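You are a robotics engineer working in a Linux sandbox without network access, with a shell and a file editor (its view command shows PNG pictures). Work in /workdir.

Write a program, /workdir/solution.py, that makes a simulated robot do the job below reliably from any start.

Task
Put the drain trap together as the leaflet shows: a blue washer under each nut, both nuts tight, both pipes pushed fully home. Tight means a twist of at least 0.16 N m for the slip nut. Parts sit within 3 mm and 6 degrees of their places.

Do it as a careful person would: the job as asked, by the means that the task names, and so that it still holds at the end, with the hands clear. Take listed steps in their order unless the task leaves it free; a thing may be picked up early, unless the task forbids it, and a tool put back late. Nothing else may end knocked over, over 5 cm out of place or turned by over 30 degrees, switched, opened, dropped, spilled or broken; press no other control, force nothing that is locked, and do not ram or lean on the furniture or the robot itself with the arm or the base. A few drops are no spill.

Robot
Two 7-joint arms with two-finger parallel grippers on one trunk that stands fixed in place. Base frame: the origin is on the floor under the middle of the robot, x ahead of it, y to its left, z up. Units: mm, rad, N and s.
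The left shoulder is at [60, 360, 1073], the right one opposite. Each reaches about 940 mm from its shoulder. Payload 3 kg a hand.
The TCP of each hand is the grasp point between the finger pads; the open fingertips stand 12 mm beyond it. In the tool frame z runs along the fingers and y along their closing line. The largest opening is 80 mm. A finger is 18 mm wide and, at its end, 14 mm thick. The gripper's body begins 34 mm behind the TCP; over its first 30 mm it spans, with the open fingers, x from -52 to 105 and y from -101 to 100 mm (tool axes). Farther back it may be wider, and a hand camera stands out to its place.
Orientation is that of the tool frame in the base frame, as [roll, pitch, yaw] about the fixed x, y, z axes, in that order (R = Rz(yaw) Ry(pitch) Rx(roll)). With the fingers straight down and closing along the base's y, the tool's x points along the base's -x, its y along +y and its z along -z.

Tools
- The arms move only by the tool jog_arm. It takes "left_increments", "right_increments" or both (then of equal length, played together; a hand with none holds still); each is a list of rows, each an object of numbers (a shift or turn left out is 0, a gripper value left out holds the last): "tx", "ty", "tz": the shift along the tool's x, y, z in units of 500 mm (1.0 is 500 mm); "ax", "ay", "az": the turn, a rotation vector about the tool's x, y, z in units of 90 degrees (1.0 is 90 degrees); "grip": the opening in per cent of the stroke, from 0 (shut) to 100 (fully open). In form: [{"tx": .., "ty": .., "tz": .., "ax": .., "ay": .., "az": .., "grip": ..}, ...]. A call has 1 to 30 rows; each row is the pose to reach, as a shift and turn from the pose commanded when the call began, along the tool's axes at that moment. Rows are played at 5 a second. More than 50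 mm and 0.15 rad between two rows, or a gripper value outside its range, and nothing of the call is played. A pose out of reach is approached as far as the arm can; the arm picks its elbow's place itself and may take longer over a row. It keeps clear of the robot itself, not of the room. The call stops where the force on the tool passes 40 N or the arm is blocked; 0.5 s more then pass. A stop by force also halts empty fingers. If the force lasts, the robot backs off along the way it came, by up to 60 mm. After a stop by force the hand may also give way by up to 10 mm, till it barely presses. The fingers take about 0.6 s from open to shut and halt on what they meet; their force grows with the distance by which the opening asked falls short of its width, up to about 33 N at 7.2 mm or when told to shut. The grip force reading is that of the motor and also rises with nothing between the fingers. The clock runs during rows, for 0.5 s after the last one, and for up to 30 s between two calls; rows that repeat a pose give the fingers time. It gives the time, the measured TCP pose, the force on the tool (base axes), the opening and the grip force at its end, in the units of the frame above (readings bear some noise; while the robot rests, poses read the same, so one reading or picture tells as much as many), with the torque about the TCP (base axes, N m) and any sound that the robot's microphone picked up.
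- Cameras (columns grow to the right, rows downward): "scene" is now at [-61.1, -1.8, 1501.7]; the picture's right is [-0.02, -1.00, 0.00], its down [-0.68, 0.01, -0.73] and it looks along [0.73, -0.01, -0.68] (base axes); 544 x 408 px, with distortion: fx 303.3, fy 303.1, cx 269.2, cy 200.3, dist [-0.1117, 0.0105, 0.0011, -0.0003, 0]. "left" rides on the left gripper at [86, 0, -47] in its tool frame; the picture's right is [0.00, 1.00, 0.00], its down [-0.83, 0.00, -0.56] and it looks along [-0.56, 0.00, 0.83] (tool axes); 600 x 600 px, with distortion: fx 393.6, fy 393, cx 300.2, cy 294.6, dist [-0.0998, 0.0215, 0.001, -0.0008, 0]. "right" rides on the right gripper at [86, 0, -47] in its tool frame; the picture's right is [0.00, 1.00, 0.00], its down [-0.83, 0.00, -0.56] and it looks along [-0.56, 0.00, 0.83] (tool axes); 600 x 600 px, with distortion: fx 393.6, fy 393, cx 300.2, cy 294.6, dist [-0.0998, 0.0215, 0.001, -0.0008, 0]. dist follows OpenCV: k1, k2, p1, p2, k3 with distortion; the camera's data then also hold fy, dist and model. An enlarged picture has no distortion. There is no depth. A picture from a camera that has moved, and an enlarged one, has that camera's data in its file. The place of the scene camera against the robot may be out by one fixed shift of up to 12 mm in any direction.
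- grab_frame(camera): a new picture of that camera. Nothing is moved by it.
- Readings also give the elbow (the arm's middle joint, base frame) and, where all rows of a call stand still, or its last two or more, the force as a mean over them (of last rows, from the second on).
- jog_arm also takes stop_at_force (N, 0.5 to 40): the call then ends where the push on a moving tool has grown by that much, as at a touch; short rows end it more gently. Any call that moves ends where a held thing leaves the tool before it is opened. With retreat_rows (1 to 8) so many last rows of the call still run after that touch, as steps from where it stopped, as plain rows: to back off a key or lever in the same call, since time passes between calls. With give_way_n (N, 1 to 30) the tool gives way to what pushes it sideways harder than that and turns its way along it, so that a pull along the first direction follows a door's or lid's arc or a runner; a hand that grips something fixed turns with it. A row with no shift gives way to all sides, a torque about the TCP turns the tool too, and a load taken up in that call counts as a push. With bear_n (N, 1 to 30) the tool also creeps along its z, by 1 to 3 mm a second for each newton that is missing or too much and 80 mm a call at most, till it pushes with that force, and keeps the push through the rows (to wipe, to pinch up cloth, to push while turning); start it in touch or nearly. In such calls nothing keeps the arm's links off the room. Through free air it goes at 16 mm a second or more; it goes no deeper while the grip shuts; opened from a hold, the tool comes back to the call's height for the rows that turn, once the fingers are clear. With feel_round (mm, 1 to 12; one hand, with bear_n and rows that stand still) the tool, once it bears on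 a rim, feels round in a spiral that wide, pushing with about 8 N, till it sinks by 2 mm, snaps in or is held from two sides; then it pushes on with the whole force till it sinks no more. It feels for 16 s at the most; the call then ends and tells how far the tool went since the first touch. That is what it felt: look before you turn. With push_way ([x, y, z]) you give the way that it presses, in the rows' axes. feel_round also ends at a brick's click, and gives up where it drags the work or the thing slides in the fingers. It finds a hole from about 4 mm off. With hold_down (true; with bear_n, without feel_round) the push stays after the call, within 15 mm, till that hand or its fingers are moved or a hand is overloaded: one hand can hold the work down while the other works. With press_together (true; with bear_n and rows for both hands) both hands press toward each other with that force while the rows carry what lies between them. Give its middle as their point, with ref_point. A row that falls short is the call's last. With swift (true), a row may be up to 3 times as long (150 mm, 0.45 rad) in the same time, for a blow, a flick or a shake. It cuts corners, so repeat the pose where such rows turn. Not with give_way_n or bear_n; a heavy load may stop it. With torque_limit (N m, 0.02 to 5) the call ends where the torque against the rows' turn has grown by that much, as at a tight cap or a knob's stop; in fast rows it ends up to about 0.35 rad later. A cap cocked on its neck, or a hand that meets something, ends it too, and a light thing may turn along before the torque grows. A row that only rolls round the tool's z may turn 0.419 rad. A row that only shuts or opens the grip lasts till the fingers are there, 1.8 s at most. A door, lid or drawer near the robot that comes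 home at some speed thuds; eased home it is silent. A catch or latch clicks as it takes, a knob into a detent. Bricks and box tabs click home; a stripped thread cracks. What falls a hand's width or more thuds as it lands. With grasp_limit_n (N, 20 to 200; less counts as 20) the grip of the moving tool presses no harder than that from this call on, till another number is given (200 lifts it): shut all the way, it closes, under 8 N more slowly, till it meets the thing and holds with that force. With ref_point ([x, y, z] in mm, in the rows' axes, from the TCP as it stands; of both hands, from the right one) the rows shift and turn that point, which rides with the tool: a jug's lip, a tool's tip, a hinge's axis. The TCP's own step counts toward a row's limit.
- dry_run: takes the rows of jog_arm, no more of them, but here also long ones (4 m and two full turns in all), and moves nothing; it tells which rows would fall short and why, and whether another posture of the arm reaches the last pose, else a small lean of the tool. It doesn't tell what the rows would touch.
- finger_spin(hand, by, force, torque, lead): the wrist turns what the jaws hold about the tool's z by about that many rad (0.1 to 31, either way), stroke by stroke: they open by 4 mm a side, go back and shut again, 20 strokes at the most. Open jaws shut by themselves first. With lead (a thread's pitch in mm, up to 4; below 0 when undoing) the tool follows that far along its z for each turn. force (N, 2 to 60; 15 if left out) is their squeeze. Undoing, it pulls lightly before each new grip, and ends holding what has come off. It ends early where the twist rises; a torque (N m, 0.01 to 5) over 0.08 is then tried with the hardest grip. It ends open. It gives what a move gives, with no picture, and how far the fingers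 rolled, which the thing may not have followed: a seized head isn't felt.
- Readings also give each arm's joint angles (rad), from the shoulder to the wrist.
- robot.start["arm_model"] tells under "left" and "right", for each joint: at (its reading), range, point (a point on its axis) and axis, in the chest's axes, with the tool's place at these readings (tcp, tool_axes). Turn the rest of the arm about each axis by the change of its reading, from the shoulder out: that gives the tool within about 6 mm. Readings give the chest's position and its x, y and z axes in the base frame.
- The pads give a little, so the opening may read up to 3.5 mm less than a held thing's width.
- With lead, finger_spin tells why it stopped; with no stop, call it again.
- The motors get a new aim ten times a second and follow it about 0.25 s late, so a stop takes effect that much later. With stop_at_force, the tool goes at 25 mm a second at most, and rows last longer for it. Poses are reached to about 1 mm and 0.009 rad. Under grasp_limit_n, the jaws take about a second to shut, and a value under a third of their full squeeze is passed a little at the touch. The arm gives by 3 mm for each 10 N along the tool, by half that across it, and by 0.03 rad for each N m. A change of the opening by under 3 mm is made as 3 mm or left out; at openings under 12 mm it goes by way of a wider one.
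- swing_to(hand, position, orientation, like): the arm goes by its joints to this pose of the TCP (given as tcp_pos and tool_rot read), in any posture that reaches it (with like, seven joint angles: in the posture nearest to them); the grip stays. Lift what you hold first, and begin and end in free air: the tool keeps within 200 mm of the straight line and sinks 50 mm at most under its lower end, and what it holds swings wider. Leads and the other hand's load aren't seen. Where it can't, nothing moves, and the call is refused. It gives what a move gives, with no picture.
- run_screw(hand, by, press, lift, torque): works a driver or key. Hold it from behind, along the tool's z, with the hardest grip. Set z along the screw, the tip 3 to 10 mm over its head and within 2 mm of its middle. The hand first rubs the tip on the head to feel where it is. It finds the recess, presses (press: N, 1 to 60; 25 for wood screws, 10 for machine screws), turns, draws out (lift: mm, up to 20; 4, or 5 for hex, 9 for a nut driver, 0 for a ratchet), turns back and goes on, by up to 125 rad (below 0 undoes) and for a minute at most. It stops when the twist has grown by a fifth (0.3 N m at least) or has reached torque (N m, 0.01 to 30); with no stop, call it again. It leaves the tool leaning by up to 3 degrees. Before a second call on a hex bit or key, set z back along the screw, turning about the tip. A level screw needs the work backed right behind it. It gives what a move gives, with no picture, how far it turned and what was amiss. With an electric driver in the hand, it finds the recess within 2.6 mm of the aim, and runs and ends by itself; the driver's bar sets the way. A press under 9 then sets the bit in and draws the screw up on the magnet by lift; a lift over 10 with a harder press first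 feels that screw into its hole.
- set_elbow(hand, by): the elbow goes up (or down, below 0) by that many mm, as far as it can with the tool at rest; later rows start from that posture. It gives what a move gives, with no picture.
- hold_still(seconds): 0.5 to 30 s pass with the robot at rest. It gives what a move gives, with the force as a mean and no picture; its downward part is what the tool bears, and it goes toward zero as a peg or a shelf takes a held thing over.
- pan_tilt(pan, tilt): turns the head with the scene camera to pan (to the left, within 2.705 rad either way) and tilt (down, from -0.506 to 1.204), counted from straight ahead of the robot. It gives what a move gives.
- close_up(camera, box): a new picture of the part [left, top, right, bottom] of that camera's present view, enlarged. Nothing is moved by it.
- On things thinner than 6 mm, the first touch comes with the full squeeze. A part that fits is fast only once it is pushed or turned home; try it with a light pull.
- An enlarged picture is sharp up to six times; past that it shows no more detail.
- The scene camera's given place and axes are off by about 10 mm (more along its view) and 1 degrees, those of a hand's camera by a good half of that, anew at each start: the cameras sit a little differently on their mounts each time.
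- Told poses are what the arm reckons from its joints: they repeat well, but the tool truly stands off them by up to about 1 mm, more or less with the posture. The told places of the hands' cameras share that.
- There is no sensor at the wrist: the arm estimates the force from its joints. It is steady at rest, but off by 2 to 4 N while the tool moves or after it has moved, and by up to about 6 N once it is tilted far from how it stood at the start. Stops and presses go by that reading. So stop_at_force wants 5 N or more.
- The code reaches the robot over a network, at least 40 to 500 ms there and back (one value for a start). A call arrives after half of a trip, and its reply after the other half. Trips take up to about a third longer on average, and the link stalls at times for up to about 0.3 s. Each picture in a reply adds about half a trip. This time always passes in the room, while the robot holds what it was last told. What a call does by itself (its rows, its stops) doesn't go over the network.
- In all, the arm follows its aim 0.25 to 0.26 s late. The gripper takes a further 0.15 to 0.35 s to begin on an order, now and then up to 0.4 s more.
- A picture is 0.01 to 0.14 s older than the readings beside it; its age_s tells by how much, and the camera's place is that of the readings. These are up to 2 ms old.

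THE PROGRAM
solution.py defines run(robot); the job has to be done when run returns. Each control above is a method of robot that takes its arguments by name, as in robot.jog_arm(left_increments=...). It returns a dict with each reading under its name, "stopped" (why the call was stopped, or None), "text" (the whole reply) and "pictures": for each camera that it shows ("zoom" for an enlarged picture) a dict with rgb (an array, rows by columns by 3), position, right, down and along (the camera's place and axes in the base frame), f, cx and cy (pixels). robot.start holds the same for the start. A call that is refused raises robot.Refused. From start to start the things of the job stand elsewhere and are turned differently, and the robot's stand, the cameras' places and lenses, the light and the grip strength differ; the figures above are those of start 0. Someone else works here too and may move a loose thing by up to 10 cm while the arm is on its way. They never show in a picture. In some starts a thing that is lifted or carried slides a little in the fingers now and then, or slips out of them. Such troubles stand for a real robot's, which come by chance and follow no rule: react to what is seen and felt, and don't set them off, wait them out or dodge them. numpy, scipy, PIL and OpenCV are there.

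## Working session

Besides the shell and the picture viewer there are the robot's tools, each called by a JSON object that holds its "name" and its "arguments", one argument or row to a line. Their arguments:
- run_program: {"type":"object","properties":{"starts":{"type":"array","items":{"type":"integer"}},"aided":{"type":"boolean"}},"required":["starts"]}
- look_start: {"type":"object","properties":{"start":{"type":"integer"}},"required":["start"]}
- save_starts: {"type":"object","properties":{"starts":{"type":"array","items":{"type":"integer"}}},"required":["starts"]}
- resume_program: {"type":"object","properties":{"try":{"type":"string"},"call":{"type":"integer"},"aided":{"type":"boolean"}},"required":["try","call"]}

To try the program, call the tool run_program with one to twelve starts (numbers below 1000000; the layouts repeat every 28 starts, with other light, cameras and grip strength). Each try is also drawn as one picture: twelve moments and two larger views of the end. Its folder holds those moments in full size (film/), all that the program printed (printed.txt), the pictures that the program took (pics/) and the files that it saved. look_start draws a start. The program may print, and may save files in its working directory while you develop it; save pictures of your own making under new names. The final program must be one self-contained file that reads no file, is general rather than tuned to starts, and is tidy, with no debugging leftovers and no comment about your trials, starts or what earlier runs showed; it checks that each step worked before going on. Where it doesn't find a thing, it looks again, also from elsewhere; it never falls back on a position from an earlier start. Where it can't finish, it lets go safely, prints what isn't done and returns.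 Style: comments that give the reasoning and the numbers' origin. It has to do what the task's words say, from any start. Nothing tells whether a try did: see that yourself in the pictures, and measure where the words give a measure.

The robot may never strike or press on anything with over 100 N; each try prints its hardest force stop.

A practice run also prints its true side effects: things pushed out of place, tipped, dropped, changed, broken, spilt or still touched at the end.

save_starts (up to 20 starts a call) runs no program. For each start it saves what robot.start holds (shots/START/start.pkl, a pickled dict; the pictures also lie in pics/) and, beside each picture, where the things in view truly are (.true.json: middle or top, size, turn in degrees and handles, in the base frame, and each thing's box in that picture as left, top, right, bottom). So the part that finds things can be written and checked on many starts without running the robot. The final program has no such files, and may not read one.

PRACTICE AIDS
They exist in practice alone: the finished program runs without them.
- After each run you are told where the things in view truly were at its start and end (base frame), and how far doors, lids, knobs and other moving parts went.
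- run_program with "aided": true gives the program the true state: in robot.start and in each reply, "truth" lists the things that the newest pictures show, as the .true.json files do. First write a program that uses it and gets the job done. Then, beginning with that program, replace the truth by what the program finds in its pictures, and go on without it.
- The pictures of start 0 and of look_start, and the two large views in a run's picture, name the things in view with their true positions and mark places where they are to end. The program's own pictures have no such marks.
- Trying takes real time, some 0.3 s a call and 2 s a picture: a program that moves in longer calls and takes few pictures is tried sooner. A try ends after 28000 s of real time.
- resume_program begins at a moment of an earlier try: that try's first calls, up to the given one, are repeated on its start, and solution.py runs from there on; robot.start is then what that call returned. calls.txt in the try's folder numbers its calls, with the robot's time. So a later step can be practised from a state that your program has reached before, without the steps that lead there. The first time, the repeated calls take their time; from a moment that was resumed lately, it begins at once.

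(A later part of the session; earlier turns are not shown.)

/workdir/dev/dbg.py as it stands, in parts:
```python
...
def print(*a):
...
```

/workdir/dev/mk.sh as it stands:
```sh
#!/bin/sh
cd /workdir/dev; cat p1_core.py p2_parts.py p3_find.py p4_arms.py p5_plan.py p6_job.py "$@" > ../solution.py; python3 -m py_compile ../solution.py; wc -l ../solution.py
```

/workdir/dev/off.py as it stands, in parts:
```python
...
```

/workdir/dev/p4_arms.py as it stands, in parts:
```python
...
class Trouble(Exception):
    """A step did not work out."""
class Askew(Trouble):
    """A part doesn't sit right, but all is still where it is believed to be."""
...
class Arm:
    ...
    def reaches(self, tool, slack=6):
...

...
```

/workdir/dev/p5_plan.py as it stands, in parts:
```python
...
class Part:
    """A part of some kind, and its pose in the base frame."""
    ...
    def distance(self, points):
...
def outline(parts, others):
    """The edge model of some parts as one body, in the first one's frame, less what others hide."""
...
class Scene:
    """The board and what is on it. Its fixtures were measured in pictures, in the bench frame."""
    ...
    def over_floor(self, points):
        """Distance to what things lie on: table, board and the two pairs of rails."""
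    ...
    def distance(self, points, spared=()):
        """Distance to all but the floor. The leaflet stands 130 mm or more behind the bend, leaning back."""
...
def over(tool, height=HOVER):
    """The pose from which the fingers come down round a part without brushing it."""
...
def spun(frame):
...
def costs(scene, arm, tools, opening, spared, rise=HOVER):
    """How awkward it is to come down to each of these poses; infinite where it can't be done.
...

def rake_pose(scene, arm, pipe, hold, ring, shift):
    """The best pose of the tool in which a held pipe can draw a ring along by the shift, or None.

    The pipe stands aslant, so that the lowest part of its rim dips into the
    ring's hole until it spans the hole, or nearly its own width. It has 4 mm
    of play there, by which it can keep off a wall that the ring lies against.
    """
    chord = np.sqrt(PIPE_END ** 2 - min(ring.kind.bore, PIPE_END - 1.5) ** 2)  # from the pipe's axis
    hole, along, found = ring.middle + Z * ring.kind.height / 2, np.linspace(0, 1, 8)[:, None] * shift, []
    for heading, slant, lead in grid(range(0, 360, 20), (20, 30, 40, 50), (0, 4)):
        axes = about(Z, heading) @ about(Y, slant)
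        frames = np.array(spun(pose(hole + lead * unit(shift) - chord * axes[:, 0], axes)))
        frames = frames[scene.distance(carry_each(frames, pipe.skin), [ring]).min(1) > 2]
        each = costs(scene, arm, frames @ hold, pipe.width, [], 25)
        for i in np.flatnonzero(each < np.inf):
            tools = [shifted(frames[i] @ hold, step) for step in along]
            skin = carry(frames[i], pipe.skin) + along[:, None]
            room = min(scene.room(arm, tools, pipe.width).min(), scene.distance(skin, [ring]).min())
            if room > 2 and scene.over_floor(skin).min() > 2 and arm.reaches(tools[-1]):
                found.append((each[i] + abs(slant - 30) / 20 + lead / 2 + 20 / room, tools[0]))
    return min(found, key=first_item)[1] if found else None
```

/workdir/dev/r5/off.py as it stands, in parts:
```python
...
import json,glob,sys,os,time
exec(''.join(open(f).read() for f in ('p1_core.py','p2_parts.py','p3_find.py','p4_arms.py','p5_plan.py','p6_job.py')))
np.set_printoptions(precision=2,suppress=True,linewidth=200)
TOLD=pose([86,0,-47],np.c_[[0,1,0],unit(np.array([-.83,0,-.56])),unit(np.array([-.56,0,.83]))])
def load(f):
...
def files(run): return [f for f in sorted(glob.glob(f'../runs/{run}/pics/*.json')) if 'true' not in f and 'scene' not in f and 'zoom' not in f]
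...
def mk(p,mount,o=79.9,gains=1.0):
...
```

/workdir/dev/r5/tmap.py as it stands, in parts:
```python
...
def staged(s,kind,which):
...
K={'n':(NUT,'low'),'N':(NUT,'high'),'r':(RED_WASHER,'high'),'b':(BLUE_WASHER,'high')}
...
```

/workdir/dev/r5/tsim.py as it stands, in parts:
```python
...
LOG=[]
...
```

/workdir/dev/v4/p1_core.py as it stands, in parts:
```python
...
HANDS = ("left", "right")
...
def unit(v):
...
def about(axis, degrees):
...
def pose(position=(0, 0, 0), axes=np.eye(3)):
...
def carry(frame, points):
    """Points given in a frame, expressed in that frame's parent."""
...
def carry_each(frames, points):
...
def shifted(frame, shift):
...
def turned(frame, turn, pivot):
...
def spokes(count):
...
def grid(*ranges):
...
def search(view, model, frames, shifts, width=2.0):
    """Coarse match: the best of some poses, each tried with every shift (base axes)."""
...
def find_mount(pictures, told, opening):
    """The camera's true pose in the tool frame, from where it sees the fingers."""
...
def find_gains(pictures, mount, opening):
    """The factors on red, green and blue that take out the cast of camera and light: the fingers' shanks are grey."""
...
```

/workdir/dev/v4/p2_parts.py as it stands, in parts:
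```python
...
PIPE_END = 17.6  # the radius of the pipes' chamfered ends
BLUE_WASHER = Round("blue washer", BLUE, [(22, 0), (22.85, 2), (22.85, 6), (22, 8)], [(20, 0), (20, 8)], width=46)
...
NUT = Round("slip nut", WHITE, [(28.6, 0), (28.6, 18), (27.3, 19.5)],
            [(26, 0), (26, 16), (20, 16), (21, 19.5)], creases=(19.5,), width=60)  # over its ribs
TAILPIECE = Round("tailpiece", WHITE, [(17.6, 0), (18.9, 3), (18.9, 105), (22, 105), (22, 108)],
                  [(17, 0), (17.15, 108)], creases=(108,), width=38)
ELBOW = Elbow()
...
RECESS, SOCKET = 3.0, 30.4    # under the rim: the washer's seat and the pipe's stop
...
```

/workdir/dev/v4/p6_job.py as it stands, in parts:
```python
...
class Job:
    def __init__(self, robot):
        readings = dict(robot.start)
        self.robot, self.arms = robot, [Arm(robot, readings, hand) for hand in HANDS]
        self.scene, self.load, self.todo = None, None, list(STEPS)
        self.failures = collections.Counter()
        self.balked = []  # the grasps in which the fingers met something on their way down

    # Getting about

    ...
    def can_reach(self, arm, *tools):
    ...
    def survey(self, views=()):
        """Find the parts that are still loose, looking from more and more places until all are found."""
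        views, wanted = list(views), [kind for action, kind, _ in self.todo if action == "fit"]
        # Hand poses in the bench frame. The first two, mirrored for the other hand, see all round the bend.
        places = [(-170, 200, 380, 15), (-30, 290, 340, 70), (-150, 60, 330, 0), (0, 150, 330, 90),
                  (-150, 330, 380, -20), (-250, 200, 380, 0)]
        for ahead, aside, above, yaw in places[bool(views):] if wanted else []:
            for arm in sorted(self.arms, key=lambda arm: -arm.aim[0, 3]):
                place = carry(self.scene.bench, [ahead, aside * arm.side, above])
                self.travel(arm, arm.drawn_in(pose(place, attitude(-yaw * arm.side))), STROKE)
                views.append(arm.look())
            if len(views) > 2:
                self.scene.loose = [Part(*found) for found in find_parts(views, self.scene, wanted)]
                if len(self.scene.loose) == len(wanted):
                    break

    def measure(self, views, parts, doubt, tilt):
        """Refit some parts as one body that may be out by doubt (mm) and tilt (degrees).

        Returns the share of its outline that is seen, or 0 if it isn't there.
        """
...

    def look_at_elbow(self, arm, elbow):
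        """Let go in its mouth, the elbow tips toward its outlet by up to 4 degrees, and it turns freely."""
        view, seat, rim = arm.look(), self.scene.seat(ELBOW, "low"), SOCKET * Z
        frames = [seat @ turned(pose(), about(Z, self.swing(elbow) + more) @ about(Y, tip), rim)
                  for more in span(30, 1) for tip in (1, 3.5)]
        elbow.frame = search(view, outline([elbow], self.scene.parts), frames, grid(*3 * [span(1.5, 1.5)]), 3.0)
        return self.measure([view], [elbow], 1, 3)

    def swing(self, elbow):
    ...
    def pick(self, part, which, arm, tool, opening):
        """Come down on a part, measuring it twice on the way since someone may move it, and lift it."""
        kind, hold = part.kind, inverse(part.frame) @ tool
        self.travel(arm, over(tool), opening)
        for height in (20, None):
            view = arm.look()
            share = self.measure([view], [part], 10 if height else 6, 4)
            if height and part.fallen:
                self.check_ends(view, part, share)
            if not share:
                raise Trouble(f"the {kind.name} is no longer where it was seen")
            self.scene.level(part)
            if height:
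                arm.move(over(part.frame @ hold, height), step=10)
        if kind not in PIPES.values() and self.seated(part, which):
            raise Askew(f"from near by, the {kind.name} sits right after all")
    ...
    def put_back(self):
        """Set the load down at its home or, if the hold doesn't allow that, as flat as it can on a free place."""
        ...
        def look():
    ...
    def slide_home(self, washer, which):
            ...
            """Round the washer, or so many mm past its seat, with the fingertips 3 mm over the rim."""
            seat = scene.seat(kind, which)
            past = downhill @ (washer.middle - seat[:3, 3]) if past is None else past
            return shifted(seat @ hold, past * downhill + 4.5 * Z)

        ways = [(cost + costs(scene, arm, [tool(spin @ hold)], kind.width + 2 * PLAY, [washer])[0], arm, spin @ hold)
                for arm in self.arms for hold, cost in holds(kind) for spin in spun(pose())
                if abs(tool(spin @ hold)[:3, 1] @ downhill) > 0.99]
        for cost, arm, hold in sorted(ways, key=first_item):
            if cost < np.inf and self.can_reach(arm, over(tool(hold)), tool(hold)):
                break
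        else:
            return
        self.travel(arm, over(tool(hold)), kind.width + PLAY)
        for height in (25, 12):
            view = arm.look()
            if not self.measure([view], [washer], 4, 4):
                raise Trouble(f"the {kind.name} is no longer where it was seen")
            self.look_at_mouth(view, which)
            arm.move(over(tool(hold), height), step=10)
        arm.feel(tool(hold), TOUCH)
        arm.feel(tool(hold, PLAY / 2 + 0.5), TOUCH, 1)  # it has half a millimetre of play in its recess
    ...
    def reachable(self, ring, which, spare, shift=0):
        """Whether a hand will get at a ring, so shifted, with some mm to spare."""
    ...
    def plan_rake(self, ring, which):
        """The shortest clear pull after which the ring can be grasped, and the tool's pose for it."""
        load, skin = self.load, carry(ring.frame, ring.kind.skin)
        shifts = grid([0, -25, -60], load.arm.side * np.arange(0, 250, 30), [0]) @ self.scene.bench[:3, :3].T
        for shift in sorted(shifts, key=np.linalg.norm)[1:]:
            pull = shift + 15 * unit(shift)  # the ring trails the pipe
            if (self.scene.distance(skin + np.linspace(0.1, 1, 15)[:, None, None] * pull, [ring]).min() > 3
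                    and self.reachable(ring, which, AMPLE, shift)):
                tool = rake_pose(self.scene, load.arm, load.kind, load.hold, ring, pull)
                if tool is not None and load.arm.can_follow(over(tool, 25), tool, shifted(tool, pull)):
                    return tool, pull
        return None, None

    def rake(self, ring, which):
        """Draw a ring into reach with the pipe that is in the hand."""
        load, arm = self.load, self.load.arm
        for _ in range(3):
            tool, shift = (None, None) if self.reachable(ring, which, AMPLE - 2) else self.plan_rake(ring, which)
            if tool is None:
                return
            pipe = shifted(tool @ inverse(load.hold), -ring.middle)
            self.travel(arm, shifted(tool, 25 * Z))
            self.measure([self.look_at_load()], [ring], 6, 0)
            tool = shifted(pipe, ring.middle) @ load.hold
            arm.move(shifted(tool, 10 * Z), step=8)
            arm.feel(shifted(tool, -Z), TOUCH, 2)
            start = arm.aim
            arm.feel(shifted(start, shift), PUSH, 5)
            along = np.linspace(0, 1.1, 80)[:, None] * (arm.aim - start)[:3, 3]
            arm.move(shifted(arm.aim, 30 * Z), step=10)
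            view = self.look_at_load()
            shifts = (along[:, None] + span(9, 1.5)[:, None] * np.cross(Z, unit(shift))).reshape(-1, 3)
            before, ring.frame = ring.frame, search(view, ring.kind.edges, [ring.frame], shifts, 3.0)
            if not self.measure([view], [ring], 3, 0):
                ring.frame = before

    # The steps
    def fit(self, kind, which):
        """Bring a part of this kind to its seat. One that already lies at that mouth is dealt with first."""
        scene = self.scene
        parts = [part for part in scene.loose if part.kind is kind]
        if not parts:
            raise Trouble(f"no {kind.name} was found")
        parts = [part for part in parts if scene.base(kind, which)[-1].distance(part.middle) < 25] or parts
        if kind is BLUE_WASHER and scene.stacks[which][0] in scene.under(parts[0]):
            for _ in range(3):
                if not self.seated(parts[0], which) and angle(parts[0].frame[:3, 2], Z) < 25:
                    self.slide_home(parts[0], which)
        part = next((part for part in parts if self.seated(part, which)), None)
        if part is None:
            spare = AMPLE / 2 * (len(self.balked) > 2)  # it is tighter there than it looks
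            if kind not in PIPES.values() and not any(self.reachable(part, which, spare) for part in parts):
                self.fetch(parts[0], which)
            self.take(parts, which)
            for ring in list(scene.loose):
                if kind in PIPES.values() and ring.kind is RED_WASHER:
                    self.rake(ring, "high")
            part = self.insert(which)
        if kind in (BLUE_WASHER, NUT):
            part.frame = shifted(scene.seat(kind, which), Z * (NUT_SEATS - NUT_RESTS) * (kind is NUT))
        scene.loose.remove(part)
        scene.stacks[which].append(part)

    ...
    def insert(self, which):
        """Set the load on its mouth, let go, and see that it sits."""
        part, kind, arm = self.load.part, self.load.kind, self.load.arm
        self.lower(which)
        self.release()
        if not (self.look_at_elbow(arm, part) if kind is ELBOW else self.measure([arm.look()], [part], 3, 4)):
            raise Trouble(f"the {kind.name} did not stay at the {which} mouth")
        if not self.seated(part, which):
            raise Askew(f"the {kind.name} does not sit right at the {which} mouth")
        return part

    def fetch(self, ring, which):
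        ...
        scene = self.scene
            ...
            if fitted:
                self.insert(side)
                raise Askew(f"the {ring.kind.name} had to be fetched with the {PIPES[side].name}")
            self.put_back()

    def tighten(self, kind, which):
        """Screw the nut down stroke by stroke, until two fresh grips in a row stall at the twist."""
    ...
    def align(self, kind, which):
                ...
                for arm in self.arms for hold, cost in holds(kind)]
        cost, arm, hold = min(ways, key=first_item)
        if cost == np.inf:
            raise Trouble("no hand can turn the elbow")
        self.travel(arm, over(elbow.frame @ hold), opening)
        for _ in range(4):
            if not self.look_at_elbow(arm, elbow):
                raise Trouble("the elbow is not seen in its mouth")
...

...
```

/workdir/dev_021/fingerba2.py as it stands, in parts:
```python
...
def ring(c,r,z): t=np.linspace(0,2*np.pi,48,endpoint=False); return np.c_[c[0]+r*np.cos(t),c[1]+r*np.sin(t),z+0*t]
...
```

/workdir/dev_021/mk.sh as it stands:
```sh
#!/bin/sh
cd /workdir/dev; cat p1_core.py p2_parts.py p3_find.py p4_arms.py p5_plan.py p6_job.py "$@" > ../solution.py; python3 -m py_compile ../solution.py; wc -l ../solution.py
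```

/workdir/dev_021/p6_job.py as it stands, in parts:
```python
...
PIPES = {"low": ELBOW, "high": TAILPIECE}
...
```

```bash
cd /workdir/dev; python - <<'E'
def sub(f,a,b):
    s=open(f).read(); assert s.count(a)==1,(f,a,s.count(a)); open(f,'w').write(s.replace(a,b))
s=open('p5_plan.py').read(); i=s.index('def rake_pose')
s=s[:i]+'''def rake_stands(scene, pipe, ring, way):
    """Poses of a pipe from which it takes a ring along that way, each after its cost.

    The pipe stands aslant, so that the lowest part of its rim dips into the
    ring's hole until it spans the hole, or nearly its own width. It has 4 mm
    of play there, by which it can keep off a wall that the ring lies against.
    A tilted ring offers no such hole: it is pushed from behind, 4 mm over the floor.
    """
    if abs(ring.frame[2, 2]) > 0.95:
        chord = np.sqrt(PIPE_END ** 2 - min(ring.kind.bore, PIPE_END - 1.5) ** 2)  # from the pipe's axis
        hole = ring.middle + Z * ring.kind.height / 2
        for heading, slant, lead in grid(range(0, 360, 20), (20, 30, 40, 50), (0, 4)):
            axes = about(Z, heading) @ about(Y, slant)
            yield abs(slant - 30) / 20 + lead / 2, pose(hole + lead * way - chord * axes[:, 0], axes)
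    else:
        behind = ring.middle - way * (ring.kind.radius + pipe.radius + 4) - Z * (scene.over_floor(ring.middle) - 4)
        for heading, slant, aside in grid(range(0, 360, 30), (10, 20, 30), span(10, 10)):
            foot = behind + aside * np.cross(Z, way) + Z * pipe.radius * np.sin(np.radians(slant))
            frame = pose(foot, about(Z, heading) @ about(Y, slant))
            if ring.distance(carry(frame, pipe.skin)).min() > 1:
                yield slant / 20 + abs(aside) / 10, frame


def rake_pose(scene, arm, pipe, hold, ring, shift):
    """The best pose of the tool in which a held pipe can draw a ring along by the shift, or None."""
    along, found = np.linspace(0, 1, 8)[:, None] * shift, []
    for cost, stand in rake_stands(scene, pipe, ring, unit(shift)):
        frames = np.array(spun(stand))
        frames = frames[scene.distance(carry_each(frames, pipe.skin), [ring]).min(1) > 2]
        each = costs(scene, arm, frames @ hold, pipe.width, [], 25)
        for i in np.flatnonzero(each < np.inf):
            tools = [shifted(frames[i] @ hold, step) for step in along]
            skin = carry(frames[i], pipe.skin) + along[:, None]
            room = min(scene.room(arm, tools, pipe.width).min(), scene.distance(skin, [ring]).min())
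            if room > 2 and scene.over_floor(skin).min() > 2 and arm.reaches(tools[-1]):
                found.append((cost + each[i] + 20 / room, tools[0]))
    return min(found, key=first_item)[1] if found else None


'''
open('p5_plan.py','w').write(s)
sub('p6_job.py','''        for shift in sorted(shifts, key=np.linalg.norm)[1:]:
            pull = shift + 15 * unit(shift)  # the ring trails the pipe
            if (self.scene.distance(skin + np.linspace(0.1, 1, 15)[:, None, None] * pull, [ring]).min() > 3
''','''        room = min(3, self.scene.distance(skin, [ring]).min() - 1)  # it may slide along a wall that it lies against
        for shift in sorted(shifts, key=np.linalg.norm)[1:]:
            pull = shift + 15 * unit(shift)  # the ring trails the pipe
            if (self.scene.distance(skin + np.linspace(0.1, 1, 15)[:, None, None] * pull, [ring]).min() > room
''')
sub('p6_job.py','''            before, ring.frame = ring.frame, search(view, ring.kind.edges, [ring.frame], shifts, 3.0)
            if not self.measure([view], [ring], 3, 0):
                ring.frame = before
''','''            ring.frame = search(view, ring.kind.edges, [ring.frame], shifts, 3.0)
            if not self.measure([view], [ring], 3, 0):
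                self.scene.loose.remove(ring)  # it has rolled or tipped, and is looked for when its turn comes
                return
''')
sub('p6_job.py','''                self.insert(side)
                raise Askew(f"the {ring.kind.name} had to be fetched with the {PIPES[side].name}")
            self.put_back()
''','''                self.insert(side)
            else:
                self.put_back()
            raise Askew(f"the {ring.kind.name} had to be fetched with the {PIPES[side].name}")
''')
sub('p6_job.py','''    def look_at_elbow(self, arm, elbow):
        """Let go in its mouth, the elbow tips toward its outlet by up to 4 degrees, and it turns freely."""
        view, seat, rim = arm.look(), self.scene.seat(ELBOW, "low"), SOCKET * Z
        frames = [seat @ turned(pose(), about(Z, self.swing(elbow) + more) @ about(Y, tip), rim)
                  for more in span(30, 1) for tip in (1, 3.5)]
        elbow.frame = search(view, outline([elbow], self.scene.parts), frames, grid(*3 * [span(1.5, 1.5)]), 3.0)
        return self.measure([view], [elbow], 1, 3)
''','''    def look_at_elbow(self, view, elbow):
        """Let go in its mouth, the elbow tips toward its outlet by up to 4 degrees, and it turns freely."""
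        before, seat, rim = elbow.frame, self.scene.seat(ELBOW, "low"), SOCKET * Z
        for swings in (self.swing(elbow) + span(30, 1), span(180, 2)):
            frames = [seat @ turned(pose(), about(Z, swing) @ about(Y, tip), rim)
                      for swing in swings for tip in (1, 3.5)]
            elbow.frame = search(view, outline([elbow], self.scene.parts), frames, grid(*3 * [span(1.5, 1.5)]), 3.0)
            if self.measure([view], [elbow], 1, 3):
                return True
        elbow.frame = before
        return False
''')
sub('p6_job.py','''        if not (self.look_at_elbow(arm, part) if kind is ELBOW else self.measure([arm.look()], [part], 3, 4)):
''','''        view = arm.look()
        if not (self.look_at_elbow(view, part) if kind is ELBOW else self.measure([view], [part], 3, 4)):
''')
sub('p6_job.py','if not self.look_at_elbow(arm, elbow):','if not self.look_at_elbow(arm.look(), elbow):')
sub('p6_job.py','''        cost, arm, hold = min(ways, key=first_item)
        if cost == np.inf:
            raise Trouble("no hand can turn the elbow")
''','''        for cost, arm, hold in sorted(ways, key=first_item):
            if cost < np.inf and self.can_reach(arm, over(elbow.frame @ hold), elbow.frame @ hold):
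                break
        else:
            raise Trouble("no hand can turn the elbow")
''')
sub('p6_job.py','in places[bool(views):] if wanted else []:','in places[bool(views):]:')
sub('p6_job.py','''                if len(self.scene.loose) == len(wanted):
                    break
''','''                if len(self.scene.loose) == len(wanted):
                    break
        top = self.scene.stacks["low"][-1]
        for view in views if top.kind is ELBOW else []:  # whatever went wrong may have swung it round
            if self.look_at_elbow(view, top):
                break
''')
E
cat > tswing.py <<'E'
exec(open('off.py').read())
run='046_start146'; F=files(run); P={os.path.basename(f)[:-5]:load(f) for f in F}
M={};G={}
for h in HANDS:
    ps=[p for k,p in P.items() if p['hand']==h][:3]; M[h],sh=find_mount(ps,TOLD,79.9); G[h]=find_gains(ps,M[h],79.9); print(h,sh)
J=Job.__new__(Job); J.load=None; J.scene=sc=Scene(pose([793,-85,758]))
for k,w in ((BLUE_WASHER,'low'),(BLUE_WASHER,'high'),(NUT,'low'),(NUT,'high'),(TAILPIECE,'high'),(ELBOW,'low')): sc.stacks[w].append(Part(k,sc.seat(k,w)))
e=sc.stacks['low'][-1]; _m=Job.measure
def m(self,*a):
    r=_m(self,*a); print('   share %.2f swing %.1f'%(r,J.swing(e)),end=''); return r
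Job.measure=m
for k in ('260_right','271_right','273_left','275_left','277_right','286_right','288_left','318_right','322_right'):
    p=P[k]; e.frame=sc.seat(ELBOW,'low'); t=time.time(); print(k,end='')
    print('',J.look_at_elbow(mk(p,M[p['hand']],79.9 if '27' <= k < '30' else 64,G[p['hand']]),e),e.frame[:3,3],'%.0fs'%(time.time()-t),flush=True)
E
export OMP_NUM_THREADS=1; python tswing.py; cat sim5a.txt sim5b.txt
```

```text
left 0.9671052631578947
right 0.9254385964912281
260_right   share 0.88 swing -0.1 True [ 793.21 -129.56  846.64] 4s
271_right   share 0.73 swing 37.8 True [ 790.54 -131.17  849.68] 3s
273_left   share 0.00 swing -21.0   share 0.00 swing 150.0 False [ 793.  -130.   845.6] 10s
275_left   share 0.00 swing 30.0   share 0.94 swing 40.1 True [ 793.22 -130.36  847.55] 10s
277_right   share 0.00 swing -7.0   share 0.70 swing 39.5 True [ 792.76 -126.61  848.43] 12s
286_right   share 0.00 swing 25.0   share 0.83 swing 41.7 True [ 791.35 -131.1   848.42] 11s
288_left   share 0.00 swing -25.0   share 0.00 swing 150.0 False [ 793.  -130.   845.6] 11s
318_right   share 0.00 swing 30.0   share 0.85 swing 63.7 True [ 790.85 -129.28  847.62] 11s
322_right   share 0.00 swing -30.0   share 0.93 swing 64.2 True [ 790.86 -127.83  848.04] 11s
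6 bry30t0/0 bry20t5/5 sry0t24/5 sry0t15/15 tly-10t20/20 ory90t18/15 rake [-31. -74.   0.] rry20t15/15 95s
0 bry20t5/5 bly-20t5/5 sry0t10/10 sly-10t5/5 tly-10t20/20 ory90t18/15 rly-10t10/10 70s
14 bry20t5/5 bly-40t5/5 sry10t10/10 sly-10t5/5 tly-20t20/20 ory90t18/15 rly-30t10/10 41s
15 bry40t10/10 bly-30t5/5 sry10t10/10 sly-10t5/5 tly0t20/20 ory90t18/15 rly-30t10/10 47s
```

```bash
cd /workdir/dev; python - <<'E'
def sub(f,a,b):
    s=open(f).read(); assert s.count(a)==1,(f,a,s.count(a)); open(f,'w').write(s.replace(a,b))
sub('p6_job.py','''        self.balked = []  # the grasps in which the fingers met something on their way down
''','''        self.balked = []  # the grasps in which the fingers met something on their way down
        self.fetched = None  # the ring that a pipe was last borrowed for: once is enough between two surveys
''')
sub('p6_job.py','''            if kind not in PIPES.values() and not any(self.reachable(part, which, spare) for part in parts):
''','''            if not (kind in PIPES.values()
                    or any(part is self.fetched or self.reachable(part, which, spare) for part in parts)):
''')
sub('p6_job.py','''        scene = self.scene
        ahead, aside, _ = carry(''','''        scene, self.fetched = self.scene, ring
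        ahead, aside, _ = carry(''')
E
cat > tmap4.py <<'E'
exec(open('tmap.py').read().split("if __name__=='__main__':\n  for a")[0])
for a in sys.argv[1:]:
    s,x,y,head,tilt=map(int,a.split(':')); kind,which=K['r']
    J=staged(s,kind,which); LOG.clear(); t=time.time()
    A=about(Z,head)@about(Y,tilt); pts=np.concatenate([r*spokes(36)+z*Z for r,z in kind.outer])-kind.middle
    r=Part(kind,pose(carry(J.scene.bench,[x,y,-(pts@A.T)[:,2].min()])-A@kind.middle,A)); print('middle',r.middle,'clear %.1f'%J.scene.distance(carry(r.frame,pts+kind.middle)).min())
    J.scene.loose.append(r)
    try:
        for _ in range(5):
            if ('fit',kind,which) not in J.todo: break
            ac,k,w=st=J.todo[0]
            try: J.fit(k,w); J.todo.remove(st)
            except Askew: LOG.append('ASKEW')
        else: LOG.append('FAIL loop')
    except Trouble as e: LOG.append('FAIL '+str(e))
    print(a,' '.join(LOG),'%.0fs'%(time.time()-t),flush=True)
E
export OMP_NUM_THREADS=1; timeout 560 python tmap4.py 5:-49:34:180:45 5:-52:-20:170:51; cat sim5a.txt sim5b.txt
```

```text
middle [744.    99.   773.02] clear -0.0
5:-49:34:180:45 tly-20t20/20 rake [  0. 105.   0.] ASKEW rly0t25/20 210s
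middle [741.    45.   773.55] clear 3.5
5:-52:-20:170:51 tly-20t20/20 rake [  0. 135.   0.] ASKEW rly-10t26/25 271s
6 bry30t0/0 bry20t5/5 sry0t24/5 sry0t15/15 tly-10t20/20 ory90t18/15 rake [-31. -74.   0.] rry20t15/15 95s
0 bry20t5/5 bly-20t5/5 sry0t10/10 sly-10t5/5 tly-10t20/20 ory90t18/15 rly-10t10/10 70s
1 bly-30t10/10 bly-20t10/10 sly10t10/10 sly-30t20/20 tly-10t20/20 ory91t21/18 rake [ -27. -225.    0.] rry30t30/30 93s
2 bly-20t10/10 bly-30t0/0 sly-10t10/10 sly0t20/20 tly30t10/10 ory91t21/18 rake [   0. -255.    0.] rry30t30/30 126s
3 bry20t5/5 bly-20t5/5 sry20t10/10 sly-10t5/5 tly-10t20/20 ory90t18/15 rly-30t10/10 60s
4 bly-30t5/5 bly-10t0/0 sly-10t5/5 sly10t5/5 tly0t20/20 ory91t21/18 rly-30t0/0 69s
5 bly-20t10/10 bly-30t0/0 sry20t15/15 sly0t26/5 tly-10t20/20 ory91t21/18 rly-20t5/5 99s
14 bry20t5/5 bly-40t5/5 sry10t10/10 sly-10t5/5 tly-20t20/20 ory90t18/15 rly-30t10/10 41s
15 bry40t10/10 bly-30t5/5 sry10t10/10 sly-10t5/5 tly0t20/20 ory90t18/15 rly-30t10/10 47s
16 bry20t0/0 bry-20t5/5 sry10t0/0 sry0t18/10 tly90t28/60 ory90t18/15 rry40t10/10 84s
17 bry20t5/5 bly-20t5/5 sry10t10/10 sly0t20/10 tly-0t20/20 ory90t18/15 rly-171t30/10 117s
18 bly-20t10/10 bly-30t0/0 sly-10t10/10 sly-30t15/15 tly-20t20/20 ory91t21/18 rly-30t5/5 64s
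19 bly-30t5/5 bly-10t0/0 sly0t5/5 sly-30t10/10 tly0t20/20 ory91t21/18 rly-20t5/5 54s
20 bry30t0/0 bry20t5/5 sry40t0/0 sry10t10/10 tly-10t20/20 ory90t18/15 rry20t10/10 58s
21 bry20t5/5 bly-20t5/5 sry10t20/20 tly0t20/20 rake [ 0. 75.  0.] sly10t20/20 tly0t20/20 ory90t18/15 rly-10t10/10 129s
22 bry30t0/0 bry20t5/5 sry40t0/0 sry10t10/10 tly-20t20/20 ory90t18/15 rry171t32/10 147s
```

```bash
cd /workdir/dev; cat > mkres.py <<'E'
exec(open('off.py').read())
run,y0,left=sys.argv[1],float(sys.argv[2]),int(sys.argv[3]); P=[load(f) for f in files(run)[:10]]; M={}
for h in HANDS:
    ps=[p for p in P if p['hand']==h][:3]; m,sh=find_mount(ps,TOLD,79.9); M[h]=(m.tolist(),find_gains(ps,m,79.9).tolist())
s=pickle.load(open('../shots/0/start.pkl','rb')); am={h:{k:np.array(v).tolist() for k,v in s['arm_model'][h].items()} for h in HANDS}
open('x_resume.py','w').write(f'''
# practice only: take up a try where it stands
_init=Job.__init__
def _xinit(self,robot):
    pics={{h:robot.grab_frame(camera=h)['pictures'][h] for h in HANDS}}
    st=robot.start; st.update(robot.hold_still(seconds=0.5)); st['pictures']=pics; st['arm_model']={am}
    _init(self,robot)
    for a in self.arms: a.mount,a.gains=map(np.array,{M}[a.hand])
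def _xfirst(self):
    sc=self.scene=Scene(pose([793,{y0},758]))
    while len(self.todo)>{left}:
        a,k,w=self.todo.pop(0)
        if a=='fit': sc.stacks[w].append(Part(k,sc.seat(k,w)))
    return ()
Job.__init__=_xinit; Job.first_look=_xfirst
''')
E
export OMP_NUM_THREADS=1; python mkres.py 046_start145 65 2; ./mk.sh dbg.py x_resume.py
```

```text
2152 ../solution.py
```

{"name": "resume_program", "arguments": {
  "try": "046_start145",
  "call": 242,
  "aided": true
}}

```text
start 145: the program ran to its end; ended at 767 s after 80 calls; force stops 0; side effects: none; picture: runs/049_start145/film.png
truly, at the start (base frame, mm): slip washer middle [668.0, 175.0, 770.0], turned -90.0 degrees; slip washer middle [668.0, -45.0, 770.0], turned -90.0 degrees; flanged tailpiece middle [748.0, 211.0, 812.0], turned 96.0 degrees; outlet elbow middle [813.0, -135.0, 815.0], turned -90.0 degrees; flange washer middle [684.0, 74.0, 764.0], turned -147.0 degrees; slip nut middle [583.0, 166.0, 764.0], turned 111.0 degrees; slip nut middle [701.0, -142.0, 768.0], turned -81.0 degrees; trap bend middle [793.0, 65.0, 832.0], turned -90.0 degrees
truly, at the end (base frame, mm): slip washer middle [793.0, 19.0, 877.0], turned -126.0 degrees; slip washer middle [793.0, 110.0, 907.0], turned -81.0 degrees; flanged tailpiece middle [792.0, 109.0, 930.0], turned 84.0 degrees; outlet elbow middle [794.0, -21.0, 902.0], turned -90.0 degrees; flange washer middle [792.0, 109.0, 982.0], turned 179.0 degrees; slip nut middle [793.0, 110.0, 905.0], turned 35.0 degrees; slip nut middle [793.0, 20.0, 875.0], turned -66.0 degrees
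the red washer had to be fetched with the tailpiece
no red washer was found
The trap is together.
```

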